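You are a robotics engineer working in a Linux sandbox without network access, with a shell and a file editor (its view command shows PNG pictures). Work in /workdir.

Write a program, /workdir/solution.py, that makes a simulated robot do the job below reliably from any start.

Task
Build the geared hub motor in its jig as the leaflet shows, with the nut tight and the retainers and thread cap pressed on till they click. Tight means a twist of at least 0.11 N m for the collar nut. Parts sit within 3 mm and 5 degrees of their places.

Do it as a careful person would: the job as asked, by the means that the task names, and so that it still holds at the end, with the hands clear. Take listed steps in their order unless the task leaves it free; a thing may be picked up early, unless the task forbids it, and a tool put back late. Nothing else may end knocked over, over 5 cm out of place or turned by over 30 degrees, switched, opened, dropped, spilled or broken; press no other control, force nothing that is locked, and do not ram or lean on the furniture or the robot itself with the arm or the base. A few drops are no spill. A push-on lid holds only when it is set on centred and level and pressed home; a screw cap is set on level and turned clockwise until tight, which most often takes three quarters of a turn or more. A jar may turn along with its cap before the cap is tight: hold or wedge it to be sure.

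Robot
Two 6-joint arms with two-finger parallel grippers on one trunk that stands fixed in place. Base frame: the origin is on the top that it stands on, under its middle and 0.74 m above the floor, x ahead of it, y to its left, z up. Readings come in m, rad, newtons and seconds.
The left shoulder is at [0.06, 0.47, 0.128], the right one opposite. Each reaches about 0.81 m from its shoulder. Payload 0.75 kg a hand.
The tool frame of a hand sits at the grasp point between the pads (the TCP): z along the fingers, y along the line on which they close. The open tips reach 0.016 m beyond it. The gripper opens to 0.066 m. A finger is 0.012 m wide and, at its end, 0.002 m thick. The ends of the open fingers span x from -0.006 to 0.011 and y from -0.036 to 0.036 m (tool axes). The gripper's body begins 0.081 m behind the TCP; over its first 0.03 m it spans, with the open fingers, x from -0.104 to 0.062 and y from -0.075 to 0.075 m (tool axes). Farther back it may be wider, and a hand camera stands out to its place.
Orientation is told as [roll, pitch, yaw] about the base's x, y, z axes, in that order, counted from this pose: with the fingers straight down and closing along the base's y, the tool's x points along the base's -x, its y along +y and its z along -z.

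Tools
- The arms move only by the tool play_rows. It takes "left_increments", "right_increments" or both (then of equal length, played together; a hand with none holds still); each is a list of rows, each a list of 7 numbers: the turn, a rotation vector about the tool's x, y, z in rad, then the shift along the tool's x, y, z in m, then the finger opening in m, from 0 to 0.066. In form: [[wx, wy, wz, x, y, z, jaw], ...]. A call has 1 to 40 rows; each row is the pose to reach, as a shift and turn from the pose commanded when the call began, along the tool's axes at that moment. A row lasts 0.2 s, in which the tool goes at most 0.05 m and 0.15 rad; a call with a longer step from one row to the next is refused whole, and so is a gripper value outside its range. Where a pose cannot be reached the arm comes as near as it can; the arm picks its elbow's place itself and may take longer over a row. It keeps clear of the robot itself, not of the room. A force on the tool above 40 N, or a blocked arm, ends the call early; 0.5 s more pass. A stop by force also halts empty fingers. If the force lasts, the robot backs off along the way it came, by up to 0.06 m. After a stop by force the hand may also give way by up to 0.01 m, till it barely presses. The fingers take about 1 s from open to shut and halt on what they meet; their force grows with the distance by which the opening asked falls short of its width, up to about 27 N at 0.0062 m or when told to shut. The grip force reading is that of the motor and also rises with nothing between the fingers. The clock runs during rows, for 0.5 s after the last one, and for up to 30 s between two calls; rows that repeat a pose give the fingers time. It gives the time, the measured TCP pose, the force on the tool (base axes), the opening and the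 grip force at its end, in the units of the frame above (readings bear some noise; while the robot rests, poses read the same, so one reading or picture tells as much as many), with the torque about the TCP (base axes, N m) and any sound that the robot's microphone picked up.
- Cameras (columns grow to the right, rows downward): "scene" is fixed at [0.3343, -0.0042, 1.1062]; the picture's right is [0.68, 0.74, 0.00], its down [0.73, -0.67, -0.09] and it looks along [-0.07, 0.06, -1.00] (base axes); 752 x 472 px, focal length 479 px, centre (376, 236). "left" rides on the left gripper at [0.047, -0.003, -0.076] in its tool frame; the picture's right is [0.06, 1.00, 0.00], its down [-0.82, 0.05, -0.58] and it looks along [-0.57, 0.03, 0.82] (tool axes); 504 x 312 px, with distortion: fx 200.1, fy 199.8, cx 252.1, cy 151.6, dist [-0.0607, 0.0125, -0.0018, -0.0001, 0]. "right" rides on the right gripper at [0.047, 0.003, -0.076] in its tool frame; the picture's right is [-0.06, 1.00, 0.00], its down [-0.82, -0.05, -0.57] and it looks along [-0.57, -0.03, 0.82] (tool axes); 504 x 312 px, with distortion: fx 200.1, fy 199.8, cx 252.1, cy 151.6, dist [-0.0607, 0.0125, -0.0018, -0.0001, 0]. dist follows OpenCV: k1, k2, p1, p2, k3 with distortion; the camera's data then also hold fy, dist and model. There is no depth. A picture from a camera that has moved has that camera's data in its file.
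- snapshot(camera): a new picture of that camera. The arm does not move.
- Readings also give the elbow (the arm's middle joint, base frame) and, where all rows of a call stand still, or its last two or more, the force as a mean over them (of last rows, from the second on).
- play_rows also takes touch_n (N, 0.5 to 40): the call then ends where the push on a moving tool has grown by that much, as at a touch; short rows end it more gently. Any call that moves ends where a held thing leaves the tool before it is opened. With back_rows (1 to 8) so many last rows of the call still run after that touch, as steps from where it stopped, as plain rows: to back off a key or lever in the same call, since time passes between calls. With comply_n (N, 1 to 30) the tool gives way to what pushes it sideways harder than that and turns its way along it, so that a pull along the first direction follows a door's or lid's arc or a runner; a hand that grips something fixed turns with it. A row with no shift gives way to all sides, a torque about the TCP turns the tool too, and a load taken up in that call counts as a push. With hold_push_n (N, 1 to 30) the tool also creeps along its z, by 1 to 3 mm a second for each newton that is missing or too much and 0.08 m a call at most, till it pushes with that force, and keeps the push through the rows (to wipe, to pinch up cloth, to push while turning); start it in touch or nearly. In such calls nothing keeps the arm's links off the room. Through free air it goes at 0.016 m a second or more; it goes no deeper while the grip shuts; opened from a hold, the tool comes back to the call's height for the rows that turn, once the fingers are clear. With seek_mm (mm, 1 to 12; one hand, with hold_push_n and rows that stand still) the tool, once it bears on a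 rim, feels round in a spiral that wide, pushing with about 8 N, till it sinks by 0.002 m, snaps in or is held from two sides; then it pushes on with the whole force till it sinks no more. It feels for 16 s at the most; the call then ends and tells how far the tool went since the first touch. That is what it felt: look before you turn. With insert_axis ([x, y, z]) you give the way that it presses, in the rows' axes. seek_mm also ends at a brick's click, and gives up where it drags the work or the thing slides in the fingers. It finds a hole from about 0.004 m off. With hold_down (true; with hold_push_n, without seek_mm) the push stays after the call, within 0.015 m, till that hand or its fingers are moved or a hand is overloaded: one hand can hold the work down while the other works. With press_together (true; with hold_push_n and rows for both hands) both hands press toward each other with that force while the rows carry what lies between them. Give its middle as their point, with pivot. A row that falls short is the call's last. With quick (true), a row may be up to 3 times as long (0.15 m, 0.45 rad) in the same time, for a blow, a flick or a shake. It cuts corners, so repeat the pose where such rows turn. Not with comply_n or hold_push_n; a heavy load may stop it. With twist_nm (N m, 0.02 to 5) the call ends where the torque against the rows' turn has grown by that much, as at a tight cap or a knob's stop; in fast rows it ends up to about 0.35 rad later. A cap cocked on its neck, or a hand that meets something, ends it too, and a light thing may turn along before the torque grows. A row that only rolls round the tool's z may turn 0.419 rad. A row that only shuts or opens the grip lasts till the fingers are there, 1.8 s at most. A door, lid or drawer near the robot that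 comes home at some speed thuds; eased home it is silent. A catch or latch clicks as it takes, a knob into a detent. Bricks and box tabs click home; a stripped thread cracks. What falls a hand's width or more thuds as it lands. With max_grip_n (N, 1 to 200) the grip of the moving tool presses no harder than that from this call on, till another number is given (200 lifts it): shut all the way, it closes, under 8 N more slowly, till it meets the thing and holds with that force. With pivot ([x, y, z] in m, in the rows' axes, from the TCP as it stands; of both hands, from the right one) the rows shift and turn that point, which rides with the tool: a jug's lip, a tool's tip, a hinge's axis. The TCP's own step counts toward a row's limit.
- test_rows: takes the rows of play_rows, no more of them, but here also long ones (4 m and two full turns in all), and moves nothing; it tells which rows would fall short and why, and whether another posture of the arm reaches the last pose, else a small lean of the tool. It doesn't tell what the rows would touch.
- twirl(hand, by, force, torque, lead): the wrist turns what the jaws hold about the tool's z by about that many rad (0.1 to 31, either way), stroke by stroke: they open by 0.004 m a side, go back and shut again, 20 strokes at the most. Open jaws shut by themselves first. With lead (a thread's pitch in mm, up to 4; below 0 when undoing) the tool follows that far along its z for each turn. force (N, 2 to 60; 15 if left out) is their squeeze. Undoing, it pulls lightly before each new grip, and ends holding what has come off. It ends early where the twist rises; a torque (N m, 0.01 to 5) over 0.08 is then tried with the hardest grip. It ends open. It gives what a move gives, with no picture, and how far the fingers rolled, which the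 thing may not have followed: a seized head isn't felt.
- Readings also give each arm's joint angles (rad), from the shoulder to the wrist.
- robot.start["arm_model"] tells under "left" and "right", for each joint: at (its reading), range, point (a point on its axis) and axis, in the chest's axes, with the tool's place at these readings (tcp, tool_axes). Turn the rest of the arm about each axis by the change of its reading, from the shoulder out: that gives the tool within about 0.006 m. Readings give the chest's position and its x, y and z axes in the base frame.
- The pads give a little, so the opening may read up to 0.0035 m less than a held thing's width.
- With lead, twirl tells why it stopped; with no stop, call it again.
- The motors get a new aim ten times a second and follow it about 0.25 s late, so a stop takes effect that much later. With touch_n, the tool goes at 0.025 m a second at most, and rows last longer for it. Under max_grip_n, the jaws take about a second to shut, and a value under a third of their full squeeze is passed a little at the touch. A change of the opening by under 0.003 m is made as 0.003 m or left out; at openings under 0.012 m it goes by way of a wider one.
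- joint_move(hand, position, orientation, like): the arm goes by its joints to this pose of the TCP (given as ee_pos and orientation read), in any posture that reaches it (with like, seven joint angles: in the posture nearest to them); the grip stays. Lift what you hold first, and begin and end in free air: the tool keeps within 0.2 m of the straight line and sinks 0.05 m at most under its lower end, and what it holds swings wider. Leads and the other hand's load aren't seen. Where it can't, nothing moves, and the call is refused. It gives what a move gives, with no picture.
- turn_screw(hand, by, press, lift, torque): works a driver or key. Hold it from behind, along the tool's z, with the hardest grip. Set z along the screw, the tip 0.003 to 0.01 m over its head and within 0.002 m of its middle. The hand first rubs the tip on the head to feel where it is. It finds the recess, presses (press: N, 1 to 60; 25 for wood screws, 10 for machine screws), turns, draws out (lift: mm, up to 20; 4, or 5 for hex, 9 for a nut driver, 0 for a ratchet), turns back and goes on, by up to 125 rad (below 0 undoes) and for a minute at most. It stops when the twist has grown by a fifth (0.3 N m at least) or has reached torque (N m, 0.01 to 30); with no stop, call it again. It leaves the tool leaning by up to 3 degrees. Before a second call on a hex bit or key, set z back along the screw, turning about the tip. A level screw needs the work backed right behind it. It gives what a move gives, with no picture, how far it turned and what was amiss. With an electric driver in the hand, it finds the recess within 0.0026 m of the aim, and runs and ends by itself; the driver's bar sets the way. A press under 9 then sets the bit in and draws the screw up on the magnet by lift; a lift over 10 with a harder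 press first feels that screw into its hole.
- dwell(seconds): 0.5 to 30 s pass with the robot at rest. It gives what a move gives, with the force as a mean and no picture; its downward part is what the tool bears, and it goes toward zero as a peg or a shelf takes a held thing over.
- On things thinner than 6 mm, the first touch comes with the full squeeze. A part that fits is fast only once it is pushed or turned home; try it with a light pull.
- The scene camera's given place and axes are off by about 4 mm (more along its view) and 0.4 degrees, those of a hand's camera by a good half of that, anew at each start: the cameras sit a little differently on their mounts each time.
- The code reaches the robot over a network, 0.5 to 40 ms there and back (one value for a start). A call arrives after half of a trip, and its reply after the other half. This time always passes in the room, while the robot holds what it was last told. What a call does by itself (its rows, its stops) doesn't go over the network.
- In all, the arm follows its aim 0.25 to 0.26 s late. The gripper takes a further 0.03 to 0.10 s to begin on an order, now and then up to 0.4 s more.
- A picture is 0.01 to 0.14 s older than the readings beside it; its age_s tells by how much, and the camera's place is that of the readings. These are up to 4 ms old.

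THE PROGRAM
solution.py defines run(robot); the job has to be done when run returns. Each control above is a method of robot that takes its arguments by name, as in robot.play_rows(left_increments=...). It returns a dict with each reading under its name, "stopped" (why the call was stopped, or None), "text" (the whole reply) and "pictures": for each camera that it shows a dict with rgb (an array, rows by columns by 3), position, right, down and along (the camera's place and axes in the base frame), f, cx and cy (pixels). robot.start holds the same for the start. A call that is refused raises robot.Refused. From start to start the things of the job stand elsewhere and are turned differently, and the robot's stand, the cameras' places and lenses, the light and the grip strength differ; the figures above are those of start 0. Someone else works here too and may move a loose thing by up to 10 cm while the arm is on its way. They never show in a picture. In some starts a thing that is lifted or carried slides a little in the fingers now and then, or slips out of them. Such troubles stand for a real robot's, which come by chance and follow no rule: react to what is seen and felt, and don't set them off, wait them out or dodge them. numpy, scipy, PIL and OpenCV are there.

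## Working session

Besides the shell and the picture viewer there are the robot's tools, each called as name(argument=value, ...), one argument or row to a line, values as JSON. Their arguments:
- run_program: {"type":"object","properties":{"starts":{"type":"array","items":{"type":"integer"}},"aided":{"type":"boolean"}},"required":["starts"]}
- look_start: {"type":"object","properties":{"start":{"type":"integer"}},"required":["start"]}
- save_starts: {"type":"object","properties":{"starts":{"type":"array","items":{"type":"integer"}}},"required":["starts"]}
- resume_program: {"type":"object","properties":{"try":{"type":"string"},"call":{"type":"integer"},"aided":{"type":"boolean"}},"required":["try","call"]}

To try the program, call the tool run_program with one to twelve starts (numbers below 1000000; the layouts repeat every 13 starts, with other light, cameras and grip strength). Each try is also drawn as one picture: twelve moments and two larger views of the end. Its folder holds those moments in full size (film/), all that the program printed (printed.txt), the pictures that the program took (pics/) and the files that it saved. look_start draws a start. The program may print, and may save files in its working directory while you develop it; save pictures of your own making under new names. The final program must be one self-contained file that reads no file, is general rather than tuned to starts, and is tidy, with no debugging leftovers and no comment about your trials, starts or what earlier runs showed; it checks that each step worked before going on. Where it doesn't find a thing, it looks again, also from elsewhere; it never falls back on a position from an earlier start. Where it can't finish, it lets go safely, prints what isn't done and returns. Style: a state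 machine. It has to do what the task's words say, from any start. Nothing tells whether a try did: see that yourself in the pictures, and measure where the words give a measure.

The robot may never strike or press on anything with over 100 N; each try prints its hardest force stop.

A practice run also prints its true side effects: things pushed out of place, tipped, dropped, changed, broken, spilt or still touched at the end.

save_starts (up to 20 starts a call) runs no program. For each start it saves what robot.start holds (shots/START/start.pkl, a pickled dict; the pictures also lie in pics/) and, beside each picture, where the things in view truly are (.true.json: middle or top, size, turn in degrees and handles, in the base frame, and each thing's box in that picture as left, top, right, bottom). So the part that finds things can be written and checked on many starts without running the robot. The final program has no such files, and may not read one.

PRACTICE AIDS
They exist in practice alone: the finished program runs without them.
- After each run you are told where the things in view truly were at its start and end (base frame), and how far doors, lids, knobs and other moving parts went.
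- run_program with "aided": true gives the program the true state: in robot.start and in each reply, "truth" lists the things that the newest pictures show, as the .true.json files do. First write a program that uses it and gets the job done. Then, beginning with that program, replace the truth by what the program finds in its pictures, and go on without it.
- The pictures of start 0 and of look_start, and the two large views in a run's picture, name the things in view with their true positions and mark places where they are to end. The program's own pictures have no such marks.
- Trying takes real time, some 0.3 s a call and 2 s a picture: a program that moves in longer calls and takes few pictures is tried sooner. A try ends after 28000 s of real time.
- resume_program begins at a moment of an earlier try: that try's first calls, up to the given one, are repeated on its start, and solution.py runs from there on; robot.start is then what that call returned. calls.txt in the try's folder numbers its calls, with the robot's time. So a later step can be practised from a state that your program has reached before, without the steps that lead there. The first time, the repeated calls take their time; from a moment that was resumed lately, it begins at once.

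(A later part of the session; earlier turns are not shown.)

```bash
cd /workdir && wc -l src/* && cat src/10_geometry.py src/20_model.py
```

```text
   171 src/10_geometry.py
   241 src/20_model.py
   175 src/30_edges.py
   104 src/35_shapes.py
   106 src/37_find.py
    81 src/40_space.py
   334 src/50_arm.py
   151 src/60_job.py
   233 src/70_cell.py
   205 src/80_plan.py
   428 src/90_machine.py
  2229 total
import copy
import enum
import functools
import itertools
from dataclasses import dataclass

import cv2
import numpy as np
from scipy.spatial.transform import Rotation

MM = 1e-3
DEG = np.pi / 180
UP = np.array([0.0, 0.0, 1.0])
HANDS = ("left", "right")
JOINTS = [0, 1, 3, 4, 5, 6]
FINGERS_DOWN = np.diag([-1.0, 1.0, -1.0])


# ---------------------------------------------------------------- geometry

def turn(vector):
    """Rotation matrix of a rotation vector."""
    return cv2.Rodrigues(np.asarray(vector, float).reshape(3, 1))[0]


def turn_of(matrix):
    """Rotation vector of a rotation matrix."""
    return Rotation.from_matrix(matrix).as_rotvec()


def unit(vector):
    return vector / np.linalg.norm(vector, axis=-1, keepdims=True)


def wrap(angle, period=2 * np.pi):
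    return (angle + period / 2) % period - period / 2


def angle_about(axis, a, b):
    """The turn about an axis that takes direction a towards direction b."""
    return np.arctan2(np.linalg.det([axis, a, b]), a @ b - (axis @ a) * (axis @ b))


def heading(angle):
    return np.array([np.cos(angle), np.sin(angle), 0.0])


def at_height(point, z):
    return np.array([point[0], point[1], z])


def attitude(azimuth, lean=0.0, roll=0.0):
    """Tool axes with the camera facing azimuth; a positive lean tips the fingers that way."""
    return turn(UP * azimuth) @ turn([roll, 0, 0]) @ turn([0, -lean, 0]) @ FINGERS_DOWN


def azimuth_of(pose):
    return np.arctan2(pose.R[1, 1], pose.R[0, 1]) - np.pi / 2


def yaw_of(pose):
    return np.arctan2(pose.R[1, 0], pose.R[0, 0])


def tilt_of(pose):
    return np.arccos(np.clip(pose.R[2, 2], -1, 1))


def upright(point, yaw=0.0):
    return Pose(point, turn(UP * yaw))


def raised(pose, by):
    return pose.moved(UP * by)


class Pose:
    """A rigid frame: origin p, axes in the columns of R."""

    def __init__(self, p=(0, 0, 0), R=None):
        self.p = np.array(p, float)
        self.R = np.eye(3) if R is None else np.array(R, float)

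    def __matmul__(self, other):
        return Pose(self.p + self.R @ other.p, self.R @ other.R)

    def inverse(self):
        return Pose(-self.R.T @ self.p, self.R.T)

    def apply(self, points):
        return np.asarray(points) @ self.R.T + self.p

    def local(self, points):
        return (np.asarray(points) - self.p) @ self.R

    def moved(self, step):
        """Shifted by step[:3] and turned about its origin by step[3:], in the outer axes."""
        return Pose(self.p + step[:3], turn(step[3:6]) @ self.R if len(step) > 3 else self.R)

    def minus(self, other):
        """The step that takes the other pose to this one."""
        return np.r_[self.p - other.p, turn_of(self.R @ other.R.T)]


def slopes(function, size, step=1e-5):
    """Value and Jacobian of a vector function at zero."""
    value = function(np.zeros(size))
    return value, np.stack([(function(e * step) - value) / step for e in np.eye(size)], -1)


class View:
    """A picture with its lens and the camera's pose (axes: right, down, along)."""

    def __init__(self, picture):
        self.rgb = np.ascontiguousarray(picture["rgb"])
        self.focal = np.array([picture["f"], picture.get("fy", picture["f"])])
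        self.centre = np.array([picture["cx"], picture["cy"]])
        self.dist = np.array(picture.get("dist", np.zeros(5)), float)
        left, _, right = np.linalg.svd(np.array([picture[k] for k in ("right", "down", "along")]).T)
        self.read = Pose(picture["position"], left @ right)
        self.pose = self.read
        self.covered = np.zeros(self.rgb.shape[:2], np.uint8)

    @functools.lru_cache(6)
    def smooth(self):
        return cv2.GaussianBlur(self.rgb.astype(np.float32), (0, 0), 0.6)

    def gradient(self):
        return np.dstack([cv2.Sobel(self.smooth(), -1, *order, scale=1 / 8) for order in ((1, 0), (0, 1))])

    def bend(self, x, y):
        k1, k2, p1, p2, k3 = self.dist.tolist()
        r2 = np.minimum(x * x + y * y, 3.0)
        gain = 1 + r2 * (k1 + r2 * (k2 + r2 * k3))
        return (x * gain + 2 * p1 * x * y + p2 * (r2 + 2 * x * x),
                y * gain + p1 * (r2 + 2 * y * y) + 2 * p2 * x * y)

    def pixels(self, points):
        local = self.pose.local(points)
        depth = np.maximum(local[..., 2], 1e-4)
        return np.stack(self.bend(local[..., 0] / depth, local[..., 1] / depth), -1) * self.focal + self.centre

    def rays(self, pixels):
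        """Directions of pixels in the camera's own axes, with unit depth."""
        seen = (np.asarray(pixels, float) - self.centre) / self.focal
        flat = seen.copy()
        for _ in range(10):
            flat += seen - np.stack(self.bend(flat[..., 0], flat[..., 1]), -1)
        return np.concatenate([flat, np.ones_like(flat[..., :1])], -1)

    def on_level(self, pixels, z):
        rays = self.rays(pixels) @ self.pose.R.T
        return self.pose.p + rays * ((z - self.pose.p[2]) / rays[..., 2:])

    def sees(self, points, margin=3):
        """Which of the points lie in the picture and clear of the fingers."""
        pixels = np.rint(self.pixels(points)).astype(int)
        inside = np.clip(pixels, margin, np.array(self.covered.shape[::-1]) - 1 - margin)
        return (pixels == inside).all(-1) & (self.covered[inside[..., 1], inside[..., 0]] == 0)


def sample(image, pixels, mode=cv2.INTER_LINEAR):
    """Image values at an array of pixel positions."""
    grid = np.asarray(pixels, np.float32)
    flat = grid.reshape(-1, grid.shape[-2], 2)
    return cv2.remap(image, flat, None, mode).reshape(grid.shape[:-1] + image.shape[2:])


def level_grid(low, high, pitch, z):
    xs, ys = np.arange(low[0], high[0], pitch), np.arange(low[1], high[1], pitch)
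    return np.stack(np.broadcast_arrays(xs[:, None], ys[None], z), -1)


# ---------------------------------------------------------------- arm model and self-calibration

CAMERA_ON_HAND = np.array([0.047, 0.0, -0.076])
LINK_MASSES = (0.8, 0.32, 0.4, 0.12, 0.55)
ERROR_SPREAD = np.r_[np.array([0.6, 0.6, 0.6, 3, 3, 4]) * DEG,   # joint offsets
                     np.array([0.08, 0.15, 0.3]) * DEG,          # bending per N m
                     [2 * MM] * 3, [0.3 * DEG] * 2,              # place of the arm's foot
                     [1 * MM] * 2,                               # link lengths
                     [4 * MM] * 3, [0.3 * DEG] * 3]              # camera mount
READING_NOISE = np.r_[[0.2 * MM] * 3, [0.05 * DEG] * 3]
FEATURE_NOISE = 0.6 / 200
MAP_PITCH = 0.8 * MM
BENCH_LOW, BENCH_HIGH = np.array([-0.10, -0.56]), np.array([0.43, 0.56])


class ArmModel:
    """Kinematics of one arm, and the errors that lie between its readings and its true pose."""

    def __init__(self, start, hand):
        model = start["arm_model"][hand]
        chest = np.array(start["chest position"])
        left, _, right = np.linalg.svd(np.array(model["tool_axes"]).T)
        self.home = np.array(model["at"])[JOINTS]
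        self.limits = np.array(model["range"])[JOINTS]
        self.points = np.array(model["point"])[JOINTS] + chest
        self.axes = unit(np.array(model["axis"])[JOINTS])
        self.tool = Pose(np.array(model["tcp"]) + chest, left @ right)
        self.mount = Pose(CAMERA_ON_HAND)
        self.fingers = Pose()
        self.forget()

    def forget(self):
        self.errors = np.zeros(len(ERROR_SPREAD))
        self.certainty = np.diag(ERROR_SPREAD ** -2.0)

    def chain(self, q):
        """Tool pose, joint points and joint axes."""
        frame, points, axes = Pose(), [], []
        for point, axis, angle in zip(self.points, self.axes, q - self.home):
            points.append(frame.apply(point))
            axes.append(frame.R @ axis)
            R = turn(axis * angle)
            frame = frame @ Pose(point - R @ point, R)
        return frame @ self.tool, np.array(points), np.array(axes)

    def forward(self, q):
        return self.chain(q)[0]

    def jacobian(self, q, point=None):
        tool, points, axes = self.chain(q)
        return np.vstack([np.cross(axes, (tool.p if point is None else point) - points).T, axes.T])

    def solve(self, goal, q, forward=None):
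        """Joint angles near q that give the goal, and the distance that remains."""
        q = np.array(q, float)
        for _ in range(50):
            gap = goal.minus((forward or self.forward)(q))
            if np.abs(gap).max() < 2e-6:
                break
            J = self.jacobian(q)
            step = np.linalg.solve(J.T @ J + 1e-6 * np.eye(6), J.T @ gap)
            q += step * min(1.0, 0.3 / np.abs(step).max())
        return q, np.abs(gap).max()

    def rough_joints(self, goal):
        """Joint angles for a true pose of the hand in closed form, and the places of the elbow and the wrist."""
        shoulder, axes = self.points[1], self.axes
        upper, fore = self.points[2] - shoulder, self.points[4] - self.points[2]
        span = goal.apply(self.tool.local(self.points[4])) - shoulder
        bend = np.arccos(np.clip((span @ span - upper @ upper - fore @ fore) / 2 / np.sqrt(upper @ upper * (fore @ fore)), -1, 1))
        turns = np.zeros(6)
        turns[0] = angle_about(axes[0], upper + fore, span)
        before = angle_about(axes[2], upper, fore)
        turns[2] = np.sign(before) * bend - before
        waist, elbow = turn(axes[0] * turns[0]), turn(axes[2] * turns[2])
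        turns[1] = angle_about(axes[1], upper + elbow @ fore, span @ waist)
        lifted = waist @ turn(axes[1] * turns[1])
        wrist = (lifted @ elbow).T @ goal.R @ self.tool.R.T
        before = angle_about(axes[4], axes[3], axes[5])
        turns[4] = np.sign(before) * np.arccos(np.clip(axes[3] @ wrist @ axes[5], -1, 1)) - before
        nod = turn(axes[4] * turns[4])
        turns[3] = angle_about(axes[3], nod @ axes[5], wrist @ axes[5])
        turns[5] = angle_about(axes[5], axes[4], wrist @ axes[4] @ turn(axes[3] * turns[3]) @ nod)
        return wrap(self.home + turns - self.errors[:6]), shoulder + lifted @ upper, shoulder + span

    def weight_torques(self, q):
        """The torque that the arm's own weight puts on each joint."""
        tool, points, axes = self.chain(q)
        centres = np.vstack([(points[1:5] + points[2:6]) / 2, tool.apply([-0.012, 0, -0.09])])
        levers = np.triu(np.ones((6, 5)), -1)[..., None] * (centres - points[:, None]) * np.array(LINK_MASSES)[:, None]
        moments = 9.81 * levers.sum(1)
        return moments[:, 0] * axes[:, 1] - moments[:, 1] * axes[:, 0]

    def true_tool(self, q, errors=None):
        e = self.errors if errors is None else errors
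        bent = q + e[:6]
        bent[[1, 2, 4]] += e[6:9] * self.weight_torques(q)[[1, 2, 4]]
        tool, points, _ = self.chain(bent)
        tool.p += e[14] * unit(points[2] - points[1]) + e[15] * unit(points[4] - points[2])
        tip = turn([e[12], e[13], 0])
        return Pose(points[0] - tip @ points[0] + e[9:12], tip) @ tool

    def true_camera(self, q, errors=None):
        e = self.errors if errors is None else errors
        return self.true_tool(q, e) @ self.mount.moved(e[16:22])

    def true_hand(self, q):
        """True pose of the grasp point between the finger pads."""
        return self.true_camera(q) @ self.fingers


def bench_mask(rgb):
    """Pixels that show the green bench top."""
    red, green, blue = cv2.split(cv2.GaussianBlur(rgb, (0, 0), 1).astype(np.float32) + 1)
    mask = ((green > 1.1 * red) & (green > 1.03 * blue) & (green > 60)).astype(np.uint8)
    return cv2.erode(cv2.morphologyEx(mask, cv2.MORPH_CLOSE, np.ones((3, 3))), np.ones((7, 7)))


def bench_features(view):
    """Stains on the bench top: their rays in the view and their descriptors seen from above."""
    foot = view.pose.p[:2]
    reach = min(0.36, 2.0 * view.pose.p[2])
    low, high = np.maximum(foot - reach, BENCH_LOW), np.minimum(foot + reach, BENCH_HIGH)
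    grid = level_grid(low, high, MAP_PITCH, 0.0).astype(np.float32)
    pixels = view.pixels(grid)
    shade = sample(np.log(view.rgb[..., 1].astype(np.float32) + 5), pixels, cv2.INTER_CUBIC)
    mask = sample(bench_mask(view.rgb), pixels, cv2.INTER_NEAREST)
    mask = (mask * (np.linalg.norm(grid[..., :2] - foot, axis=-1) < reach)).astype(np.float32)
    ground = cv2.GaussianBlur(shade * mask, (0, 0), 10) / (cv2.GaussianBlur(mask, (0, 0), 10) + 1e-4)
    image = np.clip(128 + 400 * cv2.GaussianBlur((shade - ground) * mask, (0, 0), 1.2), 0, 255).astype(np.uint8)
    sift = cv2.SIFT_create(contrastThreshold=0.02)
    found = {k.pt: k for k in sift.detect(image, cv2.erode(mask.astype(np.uint8), np.ones((7, 7)))) if k.size < 18}
    keys = sorted(found.values(), key=lambda k: -k.response)[:350]
    if not keys:
        return np.zeros((0, 3)), np.zeros((0, 128), np.float32)
    for key in keys:
        key.angle = 0
    keys, descriptors = sift.compute(image, keys)
    flat = low + (np.array([k.pt[::-1] for k in keys]) - 0.25) * MAP_PITCH
    local = view.pose.local(np.c_[flat, np.zeros(len(flat))])
    return local / local[:, 2:], descriptors


def on_bench(pose, rays):
    rays = rays @ pose.R.T
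    return pose.p - rays * (pose.p[2] / rays[:, 2:])


def match_features(a, b, radius):
    """Index pairs of the stains that two views share."""
    if min(len(a.stains), len(b.stains)) < 8:
        return [], []
    here, there = (on_bench(v.pose, v.stains)[:, :2] for v in (a, b))
    unlike = (a.looks ** 2).sum(1)[:, None] + (b.looks ** 2).sum(1) - 2 * a.looks @ b.looks.T
    unlike[np.linalg.norm(here[:, None] - there, axis=-1) > radius] = np.inf
    best = unlike.argmin(1)
    i = np.flatnonzero((unlike.argmin(0)[best] == np.arange(len(best))) & (unlike.min(1) < 230 ** 2))
    if len(i) < 9:
        return [], []
    _, inliers = cv2.findHomography(here[i] / MM, there[best[i]] / MM, cv2.RANSAC, 1.2)
    i = i[inliers[:, 0] > 0] if inliers is not None and inliers.sum() >= 9 else i[:0]
    return i, best[i]


class BenchMap:
    """The bench top's stains; views that share them give true camera poses and the arms' errors."""

    def __init__(self, models):
        self.models = models
        self.views = []

    def calibrate(self, views):
        """Adjust all survey views and both arm models together."""
        for model in self.models.values():
            model.forget()
        for radius in (0.06, 0.004):
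            for view in views:
                view.stains, view.looks = bench_features(view)
            links = [(a, b, *match_features(a, b, radius)) for n, a in enumerate(views) for b in views[:n]]
            links = [link for link in links if len(link[2])]
            result = self.adjust(views, links, (8, 8, 4, 2, 1, 1, 1), keep=radius < 0.01)
        self.views = list(views)
        return result

    def locate(self, view):
        """Refine a new view's pose on the map, and the model of its arm with it."""
        view.stains, view.looks = bench_features(view)
        links = [(old, view, *match_features(old, view, 0.006)) for old in self.views]
        links = sorted((link for link in links if len(link[2])), key=lambda link: -len(link[2]))[:4]
        return self.adjust([view], links, (3, 1, 1), keep=True) if links else (0, 0.0)

    def adjust(self, views, links, scales, keep):
        hands = sorted({view.hand for view in views})
        count = len(ERROR_SPREAD)
        slots = {id(view): np.arange(6) + 6 * n for n, view in enumerate(views)}
        slots.update({hand: np.arange(count) + 6 * len(views) + count * n for n, hand in enumerate(hands)})
        size = 6 * len(views) + count * len(hands)
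        errors = {hand: self.models[hand].errors.copy() for hand in hands}
        misses = np.zeros(0)
        for scale in scales:
            normal, pull, misses = np.zeros((size, size)), np.zeros(size), [np.zeros(0)]

            def add(index, J, value, weight):
                normal[np.ix_(index, index)] += J.T @ (J * weight[:, None])
                pull[index] -= J.T @ (weight * value)

            for hand in hands:
                model = self.models[hand]
                normal[np.ix_(slots[hand], slots[hand])] += model.certainty
                pull[slots[hand]] -= model.certainty @ (errors[hand] - model.errors)
            for view in views:
                model, e = self.models[view.hand], errors[view.hand]
                gap, J = slopes(lambda d: view.pose.minus(model.true_camera(view.q, e + d)), count)
                add(np.r_[slots[id(view)], slots[view.hand]], np.c_[np.eye(6), J], gap, READING_NOISE ** -2.0)
            for a, b, i, j in links:
                def transfer(d):
                    seen = b.pose.moved(d[6:]).local(on_bench(a.pose.moved(d[:6]), a.stains[i]))
                    return (seen[:, :2] / seen[:, 2:] - b.stains[j, :2]).ravel()

                gap, J = slopes(transfer, 12)
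                miss = np.linalg.norm(gap.reshape(-1, 2), axis=1) / FEATURE_NOISE
                weight = np.repeat(FEATURE_NOISE ** -2 / (1 + (miss / scale) ** 2), 2)
                misses.append(miss)
                if id(a) in slots:
                    add(np.r_[slots[id(a)], slots[id(b)]], J, gap, weight)
                else:
                    add(slots[id(b)], J[:, 6:], gap, weight)
            step = np.linalg.solve(normal, pull)
            for view in views:
                view.pose = view.pose.moved(step[slots[id(view)]])
            for hand in hands:
                errors[hand] += step[slots[hand]]
        if keep:
            spread = np.linalg.inv(normal)
            for hand in hands:
                self.models[hand].errors = errors[hand]
                self.models[hand].certainty = np.linalg.inv(spread[np.ix_(slots[hand], slots[hand])])
        misses = np.concatenate(misses)
        return len(misses), np.median(misses) if len(misses) else 0.0
```

```bash
cd /workdir && cat src/30_edges.py src/35_shapes.py
```

```text
# ---------------------------------------------------------------- fitting outlines to pictures

EDGE_STEP = 0.25
EDGE_NOISE = 0.35


class Outline:
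    """Points on a body's edges, their tangents, and the change of colour towards the tangent's right."""

    def __init__(self, points, tangents, contrasts):
        self.points = np.asarray(points, float)
        self.tangents = np.broadcast_to(tangents, self.points.shape)
        self.contrasts = np.broadcast_to(contrasts, self.points.shape)

    def only(self, keep):
        return Outline(self.points[keep], self.tangents[keep], self.contrasts[keep])

    @staticmethod
    def join(outlines):
        return Outline(*(np.vstack([getattr(o, name) for o in outlines])
                         for name in ("points", "tangents", "contrasts")))

    def project(self, view, pose):
        """Pixels and unit normals in a view."""
        pixels = view.pixels(pose.apply(self.points))
        along = unit(view.pixels(pose.apply(self.points + 1e-5 * self.tangents)) - pixels + 1e-12)
        return pixels, np.c_[-along[:, 1], along[:, 0]]


def segment(start, end, count, contrast):
    start, end = np.asarray(start, float), np.asarray(end, float)
    return Outline(np.linspace(start, end, count), unit(end - start), contrast)


def expected_part(change, contrasts):
    """How much of a change of colour is the expected one; no contrast means that any will do."""
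    return np.where(contrasts.any(-1), (change * contrasts).sum(-1), np.linalg.norm(change, axis=-1) / 3 ** 0.5)


def edge_strengths(view, pixels, normals, contrasts, reach):
    """Offsets along the normals and the strength of the expected edge at each."""
    offsets = np.arange(-reach - 0.75, reach + 0.76, EDGE_STEP)
    lines = pixels[:, None] + offsets[:, None] * normals[:, None]
    aside = 0.8 * np.c_[normals[:, 1], -normals[:, 0]][:, None]
    colours = sum(sample(view.smooth(), lines + k * aside, cv2.INTER_CUBIC) for k in (-1, 0, 1)) / 3
    return offsets[2:-2], expected_part(colours[:, 4:] - colours[:, :-4], contrasts[:, None])


def find_edges(view, pixels, normals, contrasts, reach):
    """The best edge near each pixel and a weight for it."""
    offsets, strength = edge_strengths(view, pixels, normals, contrasts, reach)
    middle = strength[:, 1:-1]
    peaks = (middle >= strength[:, :-2]) & (middle > strength[:, 2:])
    merit = peaks * np.maximum(middle, 0) * np.exp(-0.7 * (offsets[1:-1] / reach) ** 2)
    rows, best = np.arange(len(pixels)), merit.argmax(1) + 1
    before, peak, after = (strength[rows, best + k] for k in (-1, 0, 1))
    shift = offsets[best] + EDGE_STEP * np.clip(0.5 * (before - after) / (before - 2 * peak + after - 1e-9), -1, 1)
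    weight = (merit.max(1) > 0) * np.clip((peak - 3) / 9, 0, 1)
    return pixels + shift[:, None] * normals, weight


class Fit:
    """A body's pose fitted to edges. The columns of freedom are its likely steps away from the guess."""

    def __init__(self, views, outline_of, guess, freedom, reaches=(3, 2, 1.5, 1.5), start=0.0):
        amounts = np.zeros(freedom.shape[1]) + start
        self.support, self.count = 0.0, 0
        for reach in reaches:
            pose = guess.moved(freedom @ amounts)
            seen = []
            for view in views:
                outline = outline_of(view, pose)
                if len(outline.points):
                    pixels, normals = outline.project(view, pose)
                    seen.append((view, outline.points, normals,
                                 *find_edges(view, pixels, normals, outline.contrasts, reach)))
            if not seen:
                break
            weight = np.concatenate([entry[4] for entry in seen])

            def misses(step):
                trial = guess.moved(freedom @ (amounts + step))
                return np.concatenate([((view.pixels(trial.apply(points)) - found) * normals).sum(1)
                                       for view, points, normals, found, _ in seen])

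            miss, J = slopes(misses, len(amounts), 1e-3)
            step = np.zeros(len(amounts))
            for scale in np.geomspace(reach, 0.3 * reach, 5):
                trust = weight / (1 + ((miss + J @ step) / scale) ** 2) ** 2 / EDGE_NOISE ** 2 / 4
                normal = J.T @ (J * trust[:, None]) + np.eye(len(amounts))
                step = -np.linalg.solve(normal, J.T @ (trust * miss) + amounts)
            amounts = amounts + step
            self.count = len(miss)
            self.support = np.mean(weight * (np.abs(miss + J @ step) < 0.6))
        self.pose = guess.moved(freedom @ amounts)
        self.merit = self.support - 0.006 * amounts @ amounts


def edge_merits(views, outline_of, guess, steps):
    """For each step away from the guess, how well the outline then lies on edges."""
    turns = Rotation.from_rotvec(steps[:, 3:]).as_matrix() @ guess.R
    merits = [np.zeros((len(steps), 1))]
    for view in views:
        outline = outline_of(view, guess)
        outline = outline.only(slice(None, None, len(outline.points) // 120 + 1))
        if len(outline.points):
            pixels, ahead = (view.pixels(points @ turns.transpose(0, 2, 1) + (guess.p + steps[:, None, :3]))
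                             for points in (outline.points, outline.points + 1e-4 * outline.tangents))
            along, slope = unit(ahead - pixels + 1e-12), sample(view.gradient(), pixels)
            change = slope[..., 3:] * along[..., :1] - slope[..., :3] * along[..., 1:]
            merits.append(np.tanh(expected_part(change, outline.contrasts) / 10))
    return np.hstack(merits).mean(1)


def best_fit(views, outline_of, guesses, freedom, tries=600):
    """The best of the fits that begin at the most promising ones of many poses round the guesses."""
    amounts = np.random.default_rng(0).normal(0, 1.2, (tries, freedom.shape[1])) * (np.arange(tries) > 0)[:, None]
    merits = np.array([edge_merits(views, outline_of, guess, amounts @ freedom.T) for guess in guesses])
    merits -= 0.006 * (amounts ** 2).sum(1)
    fits = []
    for _ in range(4):
        n, best = np.unravel_index(merits.argmax(), merits.shape)
        fits.append(Fit(views, outline_of, guesses[n], freedom, (2.5, 1.5, 1.5), amounts[best]))
        merits[n, np.linalg.norm(amounts - amounts[best], axis=1) < 0.5] = -np.inf
    return max(fits, key=lambda fit: fit.merit)


def freedom(shift, twist=(0, 0, 0), axes=np.eye(3), lever=(0, 0, 0)):
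    """Likely shifts along and turns about the given axes, as steps of a pose that lies a lever off the pivot."""
    steps = np.kron(np.eye(2), axes) * np.r_[shift, twist]
    steps[:3] += np.cross(steps[3:].T, lever).T
    return steps[:, steps.any(0)]


FINGER_EDGES = np.array([[[14.22, 12.04, -8], [9.89, 3.34, 13]],
                         [[7, 0, 15.9], [1.5, 0, 15.7]],
                         [[-1.34, 0.23, 13], [-13.44, 3.57, -20]]]) * MM


FINGER_BLOCKS = np.array([[[9.3, 0, 16], [9.3, 2.2, 16], [0, 0, 16], [0, 2.2, 16],
                           [20, 5, -40], [20, 24, -40], [-22, 5, -42], [-22, 24, -42]],
                          [[24, 6, -37], [24, 25, -37], [27, 7, -50], [27, 26, -50],
                           [18, 7, -68], [18, 27, -68], [-24, 6, -56], [-24, 26, -56]]]) * MM


def cover_fingers(view, hand, width):
    """Mark the pixels that the fingers hide."""
    for block in FINGER_BLOCKS:
        for side in (-1, 1):
            corners = (block + [0, width / 2, 0]) * [1, side, 1]
            points = np.linspace(corners[:, None], corners, 8).reshape(-1, 3)
            pixels = np.clip(view.pixels(hand.apply(points)), -900, 1400)
            cv2.fillConvexPoly(view.covered, cv2.convexHull(np.int32(np.rint(pixels))), 1)
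    view.covered = cv2.dilate(view.covered, np.ones((5, 5), np.uint8))


def finger_outline(width):
    edges = []
    for side in (-1, 1):
        for ends, count in zip(FINGER_EDGES, (20, 8, 24)):
            start, end = ((ends + [0, width / 2, 0]) * [1, side, 1])[::side]
            edges.append(segment(start, end, count, [0, 1, 0]))
    return Outline.join(edges)


def find_fingers(views, mount, width):
    """The hand's pose in its camera's axes, from the open fingers' outline in the mean of some views."""
    mean = copy.copy(views[0])
    mean.rgb = np.mean([view.rgb for view in views], 0)
    mean.pose = Pose(CAMERA_ON_HAND + [0, mount.p[1], 0], mount.R)
    outline = finger_outline(width)
    fit = Fit([mean], lambda view, pose: outline, Pose(), freedom([3 * MM] * 3, [0.3 * DEG] * 3), (14, 7, 3, 1.5, 1.5))
    return mean.pose.inverse() @ fit.pose, fit.support


# ---------------------------------------------------------------- the parts' shapes (mm, from the middle of the underside)

ANY = np.zeros(3)
LIGHT = np.array([1, 1, 1]) / 3
PALE = np.array([0.6, 0, 0.4])
RED = np.array([0.7, -0.5, -0.2])
YELLOW = np.array([0.6, 0.1, -0.7])
BLUE = np.array([-0.2, -0.5, 0.7])


def circle(radius, z, inside, centre=(0, 0)):
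    """A level circle; inside is the colour that grows across it towards its middle."""
    angles = np.linspace(0, 2 * np.pi, 8 if radius < 2 else 24 if radius < 6.5 else 48 if radius < 25 else 90, endpoint=False)
    out = np.c_[np.cos(angles), np.sin(angles), 0 * angles]
    return Outline((radius * out + [*centre, z]) * MM, np.cross(UP, out), -inside)


def polygon(sides, across, z, inside):
    """A level regular polygon with one flat facing y."""
    corners = [heading((2 * n - 1) * np.pi / sides + np.pi / 2) * across / 2 / np.cos(np.pi / sides) + UP * z
               for n in range(sides + 1)]
    return Outline.join([segment((0.85 * a + 0.15 * b) * MM, (0.15 * a + 0.85 * b) * MM, 7 + int(across / 10), -inside)
                         for a, b in zip(corners, corners[1:])])


class Shape:
    """Tubes (bore, radius, bottom, top) that make up a body, its edges, and flanks and rims that show only as a silhouette."""

    def __init__(self, tubes, edges, flanks=(), rims=()):
        self.tubes = np.array(tubes, float) * MM
        self.edges, self.flanks, self.rims = Outline.join(edges), flanks, rims
        self.radius, self.height = self.tubes[:, 1].max(), self.tubes[:, 3].max()

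    def hides(self, points, eye):
        """Which of the points lie behind the body; all in the body's own axes."""
        bore, radius, bottom, top = (self.tubes + np.array([1, -1, 1, -1]) * 0.2 * MM).T[..., None]
        way = unit(eye - points) + 1e-9
        first, last = np.maximum(np.sort([(z - points[:, 2]) / way[:, 2] for z in (bottom, top)], 0), 0.7 * MM)
        nearest = np.clip(-(points * way)[:, :2].sum(1) / (way[:, :2] ** 2).sum(1), first, last)
        r = np.linalg.norm(points[:, :2] + np.array([nearest, first, last])[..., None] * way[:, :2], axis=-1)
        return ((last > first) & (r[0] < radius) & (r.max(0) > bore)).any(0)

    def outline(self, view, pose):
        eye = pose.local(view.pose.p)
        pieces = [self.edges] + [rim.only(((eye - rim.points) * rim.points)[:, :2].sum(1) < 0) for rim in self.rims]
        for radius, bottom, top, inside, *centre in self.flanks:
            middle = np.array([*(centre or (0, 0)), 0]) * MM
            gap = (eye - middle)[:2]
            if np.linalg.norm(gap) > 2 * radius * MM:
                for side in (-1, 1):
                    foot = middle + radius * MM * heading(
                        np.arctan2(gap[1], gap[0]) + side * np.arccos(radius * MM / np.linalg.norm(gap)))
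                    ends = [foot + UP * bottom * MM, foot + UP * top * MM][::side]
                    pieces.append(segment(*ends, int(np.clip((top - bottom) / 1.5, 4, 30)), -inside))
        outline = Outline.join(pieces)
        outline = outline.only(view.sees(pose.apply(outline.points)))
        return outline.only(~self.hides(outline.points, eye))


PIN_CIRCLE, PIN_TOP = 30.0, 29.0
PINS = [PIN_CIRCLE * heading(n * 120 * DEG)[:2] for n in range(3)]

SHAPES = {
    "jig": Shape([(48, 65.4, 32, 40), (57.4, 65.4, 40, 44), (0, 13.5, 8, 38)],
                 [circle(48, 39.9, -YELLOW), circle(48, 32, -YELLOW), circle(65.4, 43.6, YELLOW), circle(65.4, 32.2, YELLOW),
                  polygon(4, 27.8, 38.3, LIGHT), polygon(4, 14.7, 38.3, -LIGHT), polygon(4, 151, 7, -LIGHT)]),
    "drive cover": Shape([(9, 57, 0, 5), (9, 50.8, 5, 9.8), (16.1, 20.5, 9.8, 18)],
                         [circle(56.8, 4.8, PALE), circle(9.1, 9.8, -PALE), circle(20.6, 17.8, ANY)]),
    "bearing": Shape([(6.2, 16, 0, 10)],
                     [circle(9.3, 9.8, -RED), circle(12.9, 9.8, RED), circle(15.3, 9.8, PALE)]),
    "axle": Shape([(0, 6, 0, 186), (0, 8.5, 48, 51)],
                  [circle(8.4, 50.7, -LIGHT), circle(8.4, 48.3, -LIGHT), circle(4.4, 186, ANY)],
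                  [(5.9, 30, 45, ANY), (5.9, 55, 105, ANY), (5.9, 107, 157, ANY), (5.9, 160, 183, ANY)]),
    "carrier": Shape([(6.1, 42, 0, 10), (6.1, 8, 10, 38)],
                     [circle(42, 9.1, ANY), circle(18.9, 10, -LIGHT), circle(20.6, 10, LIGHT), circle(6.1, 37.8, -LIGHT)]
                     + [circle(3.7, PIN_TOP - 1, LIGHT, pin) for pin in PINS],
                     [(3.8, 13, 26, ANY, *pin) for pin in PINS]),
    "gear": Shape([(4, 17, 0, 12)],
                  [circle(7.1, 12, LIGHT), circle(9.4, 12, -LIGHT), circle(5.1, 12, -LIGHT), circle(17.4, 12, PALE)]),
    "retainer": Shape([(0, 7, 0.7, 8.3), (0, 6, 0, 9)],
                      [circle(5.8, 9.3, ANY), circle(6.7, 0.7, RED)], [(7, 1, 8, RED)], [circle(6.9, 8.4, RED)]),
    "bell": Shape([(8.8, 45, 22, 26.5), (38.7, 45, 26.5, 51)],
                  [circle(44.8, 50.6, YELLOW), circle(8.8, 26.5, -YELLOW), circle(38.7, 26.5, YELLOW), circle(44.8, 22.3, YELLOW)]),
    "stator": Shape([(6.1, 37.5, 2, 20), (6.1, 13, 0, 38)],
                    [circle(12.3, 38, LIGHT), circle(6.5, 37.8, -LIGHT), circle(37.4, 20, -LIGHT), circle(37.4, 2, -LIGHT)]),
    "shell": Shape([(52, 57, 0, 91), (57, 67, 79, 82), (57, 67, 9, 12), (48.5, 52, 27, 42)],
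                   [circle(66.85, 81, -LIGHT), circle(66.85, 10, -LIGHT), circle(56.8, 90.8, LIGHT), circle(52.2, 91, -LIGHT),
                    circle(51.5, 1.5, LIGHT), circle(48.4, 26.5, -LIGHT)]
                   + [circle(1.3, 82, LIGHT, 62 * heading(n * 20 * DEG)[:2]) for n in range(18)], [(57, 16, 74, -LIGHT)]),
    "top cover": Shape([(13.7, 57, 0, 6), (16, 21, 6, 16)],
                       [circle(56.8, 5.7, BLUE), circle(20.8, 15.8, ANY), circle(13.7, 5.8, -BLUE)]),
    "seal": Shape([(6, 18, 0, 9)],
                  [circle(17.9, 8.6, -LIGHT), circle(17.9, 0.3, -LIGHT), circle(6.2, 8.6, ANY)], [(18, 1, 8, -LIGHT)]),
    "spacer": Shape([(6.2, 10, 0, 14)],
                    [circle(9.8, 13.8, YELLOW), circle(6.5, 13.6, -YELLOW)], [(10, 1, 12, YELLOW)]),
    "washer": Shape([(6.9, 15, 0, 4)],
                    [circle(14.8, 3.8, ANY), circle(7, 3.9, -LIGHT)]),
    "nut": Shape([(5.5, 12, 0, 2.5), (5.5, 10.5, 2.5, 13.5)],
                 [polygon(6, 20.6, 13.5, PALE), polygon(6, 10.8, 13.5, -PALE)]),
    "cap": Shape([(0, 9, 0.5, 13.4), (0, 8, 0, 14)],
                 [circle(7.9, 14.2, ANY), circle(8.8, 0.5, YELLOW)], [(9, 1, 13, YELLOW)], [circle(8.9, 13.4, YELLOW)]),
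}
```

```bash
cd /workdir && cat src/37_find.py src/40_space.py
```

```text
# ---------------------------------------------------------------- finding things by their colours

BENCH_COLOUR = np.array([0.61, 1.0, 0.765])
SEARCH_PITCH = 1.5 * MM
TINTS = ("bench", "pale", "dark", "black", "red", "copper", "yellow", "blue")

# For each thing: the height of its top face, and rings (radius, tint) on and around that face; in mm.
LOOKS = {
    "jig": (42, [(28, "black"), (54, "yellow"), (61, "yellow"), (11, "pale")]),
    "shell": (82, [(54, "black"), (59, "black"), (64, "black"), (80, "bench")]),
    "bell": (27, [(17, "yellow"), (26, "yellow"), (35, "yellow")]),
    "drive cover": (8, [(5, "dark"), (26, "pale"), (42, "pale"), (54, "pale"), (63, "bench")]),
    "top cover": (8, [(28, "blue"), (42, "blue"), (53, "blue"), (63, "bench")]),
    "carrier": (8, [(15, "pale"), (26, "pale"), (38, "pale"), (47, "bench")]),
    "stator": (20, [(17, "dark"), (25, "copper"), (30, "copper"), (46, "bench")]),
    "washer on stand": (-6, [(8, "pale"), (15, "pale"), (21, "pale"), (38, "bench")]),
    "gear": (12, [(2, "dark"), (12, "pale"), (15, "pale"), (23, "bench")]),
    "bearing": (8, [(3, "dark"), (11, "red"), (21, "bench")]),
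    "seal": (8, [(9, "black"), (12, "black"), (15, "black"), (24, "bench")]),
    "washer": (4, [(4, "not pale"), (9, "pale"), (13, "pale"), (19, "bench")]),
    "nut": (12, [(2, "dark"), (8, "pale"), (18, "bench")]),
    "spacer": (12, [(2, "dark"), (8, "yellow"), (16, "bench")]),
    "cap": (12, [(2, "not dark"), (2, "yellow"), (6.5, "yellow"), (15, "bench")]),
    "retainer": (8, [(1.5, "red"), (4.5, "red"), (12, "bench")]),
}


def ramp(value, low, high):
    return np.clip((value - low) / (high - low), 0, 1)


def tints_of(view):
    """How much each pixel has of each tint, with the bench top as the reference for light and colour cast."""
    colour = view.smooth() * (BENCH_COLOUR / view.bench_colour).astype(np.float32)
    light = colour.max(-1)
    r, g, b = np.moveaxis(colour / (light[..., None] + 1e-3), -1, 0)
    dark = ramp(light, 0.8, 0.55)
    return np.stack([ramp(g - r, 0.1, 0.25) * ramp(g - b, 0, 0.12),
                     ramp(np.minimum(r, b), 0.68, 0.82) * ramp(g, 0.8, 0.88) * ramp(light, 0.55, 0.8),
                     dark,
                     dark * ramp(g - r, 0.25, 0.12) * ramp(b, 0.55, 0.75),
                     ramp(r - g, 0.1, 0.28) * ramp(g - b, 0.25, 0.15) * ramp(light, 0.5, 0.8),
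                     ramp(r - g, 0.15, 0.35) * ramp(g - b, 0.05, 0.15),
                     ramp(g - b, 0.12, 0.3) * ramp(r - g, -0.18, -0.05) * ramp(r - g, 0.42, 0.32) * ramp(light, 0.4, 0.65),
                     ramp(b - r, 0.25, 0.45) * ramp(b - g, 0.05, 0.2)], -1)


class TintMap:
    """The tints that some views show at each place of a part of the bench, on any level."""

    def __init__(self, views, low=BENCH_LOW, high=BENCH_HIGH):
        self.views, self.low, self.high, self.levels = views, low, high, {}

    def level(self, z):
        if z not in self.levels:
            grid = level_grid(self.low, self.high, SEARCH_PITCH, z * MM).astype(np.float32)
            total, weights = np.zeros(grid.shape[:2] + (len(TINTS),), np.float32), np.zeros(grid.shape[:2], np.float32)
            for view in self.views:
                above = view.pose.p[2] - z * MM
                first, last = (np.clip((view.pose.p[:2] + side * 1.5 * above - self.low) / SEARCH_PITCH, 0, None).astype(int)
                               for side in (-1, 1))
                window = slice(first[0], last[0]), slice(first[1], last[1])
                points = grid[window]
                if points.size:
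                    distance = np.linalg.norm(points - view.pose.p, axis=-1)
                    weight = view.sees(points) * (above / distance) ** 6 * (0.2 / distance) ** 2
                    tints = tints_of(view)
                    total[window] += weight[..., None] * sample(tints, view.pixels(points))
                    weights[window] += weight
            self.levels[z] = total / (weights[..., None] + 1e-9), (weights > 0).astype(np.float32)
        return self.levels[z]

    def likeness(self, look, base):
        """For each place, how well the rings of a thing's look match there, from 0 to 1."""
        top, rings = LOOKS[look]
        tints, seen = self.level(top + base)
        logs = []
        for radius, name in rings:
            tint = tints[..., TINTS.index(name.split()[-1])]
            steps = np.arange(-int(radius / 1.5) - 1, int(radius / 1.5) + 2) * SEARCH_PITCH / MM
            ring = ramp(np.abs(np.hypot(steps[:, None], steps) - radius), 1.5, 0).astype(np.float32)
            share, known = (cv2.filter2D(image, -1, ring / ring.sum(), borderType=cv2.BORDER_CONSTANT)
                            for image in (seen - tint if name.startswith("not") else tint, seen))
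            logs.append(np.log(np.clip(share / np.maximum(known, 0.5), 0.01, 0.8) / 0.8 * (0.9 + 0.1 * share)))
        return np.exp(0.5 * np.min(logs, 0) + 0.5 * np.mean(logs, 0))

    def places(self, look, base, count):
        """The most likely places of a thing that rests at some height, with their likeness."""
        likeness = cv2.GaussianBlur(self.likeness(look, base), (0, 0), 0.8)
        found = []
        for _ in range(count):
            row, column = np.unravel_index(likeness.argmax(), likeness.shape)
            found.append((at_height(self.low + SEARCH_PITCH * np.array([row, column]), base * MM), likeness[row, column]))
            cv2.circle(likeness, (int(column), int(row)), int(LOOKS[look][1][-1][0] / 1.5), 0, -1)
        return found

    def palest_way(self, centre, near, far, z):
        """The heading in which a strip that leads away from a point is palest."""
        angles = np.arange(360) * DEG
        strips = [[centre + distance * heading(angle) + aside * heading(angle + np.pi / 2) for distance in np.linspace(near, far, 12)
                   for aside in (-0.024, -0.018, 0.018, 0.024)] for angle in angles]
        cells = (np.array(strips)[..., :2] - self.low) / SEARCH_PITCH
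        pale = sample(self.level(z)[0][..., TINTS.index("pale")].copy(), cells[..., ::-1]).mean(1)
        return angles[np.argmax(sum(np.roll(pale, n) for n in range(-5, 6)))]


# ---------------------------------------------------------------- free space

TIP = np.array([4.5, 0, 16]) * MM
FINGER_SECTIONS = np.array([[16, 0, 9, 0, 2], [0, -6, 12.5, 1.5, 8.7], [-20, -13.4, 17, 3.6, 17],
                            [-40, -22, 25, 5, 24], [-52, -25, 27, 6, 26], [-72, -20, 18, 7, 27]])
HAND_BOXES = [(-21, 18, 77, -96, -72), (18, 38, 10, -92, -82), (38, 63, 14, -94, -70), (-38, -21, 40, -94, -84),
              (-108, -84, 25, -125, -92), (-84, -62, 25, -138, -99), (-62, -25, 25, -132, -108)]
ARM_FEET = ((0.06, 0.47), (0.06, -0.47))


def post(centre, top, radius, half=(0, 0), yaw=0.0):
    """An upright obstacle: a rectangle of given half sides, grown by a radius."""
    return [centre[0], centre[1], top, radius, *half, yaw]


# The camera pole, the leaflet behind it, and the arms' feet on their eight-sided plates.
FIXED_POSTS = np.array([post((0, 0), 0.062, 0.05), post((0, 0), 0.11, 0.034), post((-0.012, 0), 0.2, 0.03),
                        post((-0.05, 0), 1.0, 0.045), post((-0.2, 0), 0.2, 0.04, (0.08, 0.2))]
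                       + [post(foot, 0.19, 0.085) for foot in ARM_FEET]
                       + [post(foot, 0.022, 0.003, (0.098, 0.039), n * 45 * DEG) for foot in ARM_FEET for n in range(4)])


def box_points(x0, x1, half, z0, z1):
    axes = [np.linspace(a, b, int((b - a) / 8) + 2) for a, b in ((x0, x1), (-half, half))]
    return np.stack(np.meshgrid(*axes, [z0, z1]), -1).reshape(-1, 3)


def finger_points():
    heights = np.r_[np.arange(16, -20, -4), np.arange(-20, -73, -8)]
    sections = np.array([np.interp(-heights, -FINGER_SECTIONS[:, 0], column) for column in FINGER_SECTIONS.T]).T
    return np.array([[x, y, z] for z, x0, x1, y0, y1 in sections for x in np.linspace(x0, x1, 5) for y in (y0, y1)])


FINGER_POINTS = finger_points() * MM
BODY_POINTS = np.vstack([box_points(*box) for box in HAND_BOXES]) * MM
WRIST_POINTS = np.linspace([0, 0, -0.128], [0, 0, -0.2], 4)


def balls(points, radius):
    return np.c_[points, np.full(len(points), radius)]


@functools.lru_cache(8)
def hand_balls(width):
    """The hand as balls (x, y, z, radius) in its own axes."""
    finger = FINGER_POINTS + [0, width / 2, 0]
    return np.vstack([balls(finger, 0), balls(finger * [1, -1, 1], 0), balls(BODY_POINTS, 3 * MM),
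                      balls(WRIST_POINTS, 0.036)])


def load_balls(shape, pose):
    """A held part as balls."""
    points = [[*radius * heading(angle)[:2], z] for _, radius, bottom, top in shape.tubes
              for z in np.linspace(bottom, top, int((top - bottom) / 0.012) + 2)
              for angle in np.linspace(0, 2 * np.pi, int(radius / 0.0015) + 4, endpoint=False)]
    return balls(pose.apply(points), 0)


def gaps_aside(x, y, posts):
    """For each post and point, the level distance between them."""
    px, py, _, radius, half_x, half_y, yaw = posts.T[..., None]
    along = np.abs((x - px) * np.cos(yaw) + (y - py) * np.sin(yaw)) - half_x
    across = np.abs((y - py) * np.cos(yaw) - (x - px) * np.sin(yaw)) - half_y
    return np.hypot(np.maximum(along, 0), np.maximum(across, 0)) + np.minimum(np.maximum(along, across), 0) - radius


def gaps(cloud, pose, posts):
    """For each ball that rides on a pose, its gap to the bench or the nearest post."""
    x, y, z = pose.apply(cloud[:, :3]).T.astype(np.float32)
    reach = np.hypot(x - x.mean(), y - y.mean()).max() + 0.045
    near = posts[(posts[:, 2] > z.min() - 0.045) & (gaps_aside(x.mean(), y.mean(), posts)[:, 0] < reach)].astype(np.float32)
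    aside, above = gaps_aside(x, y, near), z - near[:, 2:3]
    apart = np.where((aside > 0) & (above > 0), np.hypot(aside, above), np.maximum(aside, above))
    return np.minimum(z, apart.min(0, initial=1)) - cloud[:, 3]


def hand_at(point, R, tip=TIP):
    """The hand's pose with given axes and a point of it, by default the middle between its fingertips, at a point."""
    return Pose(point - R @ tip, R)
```

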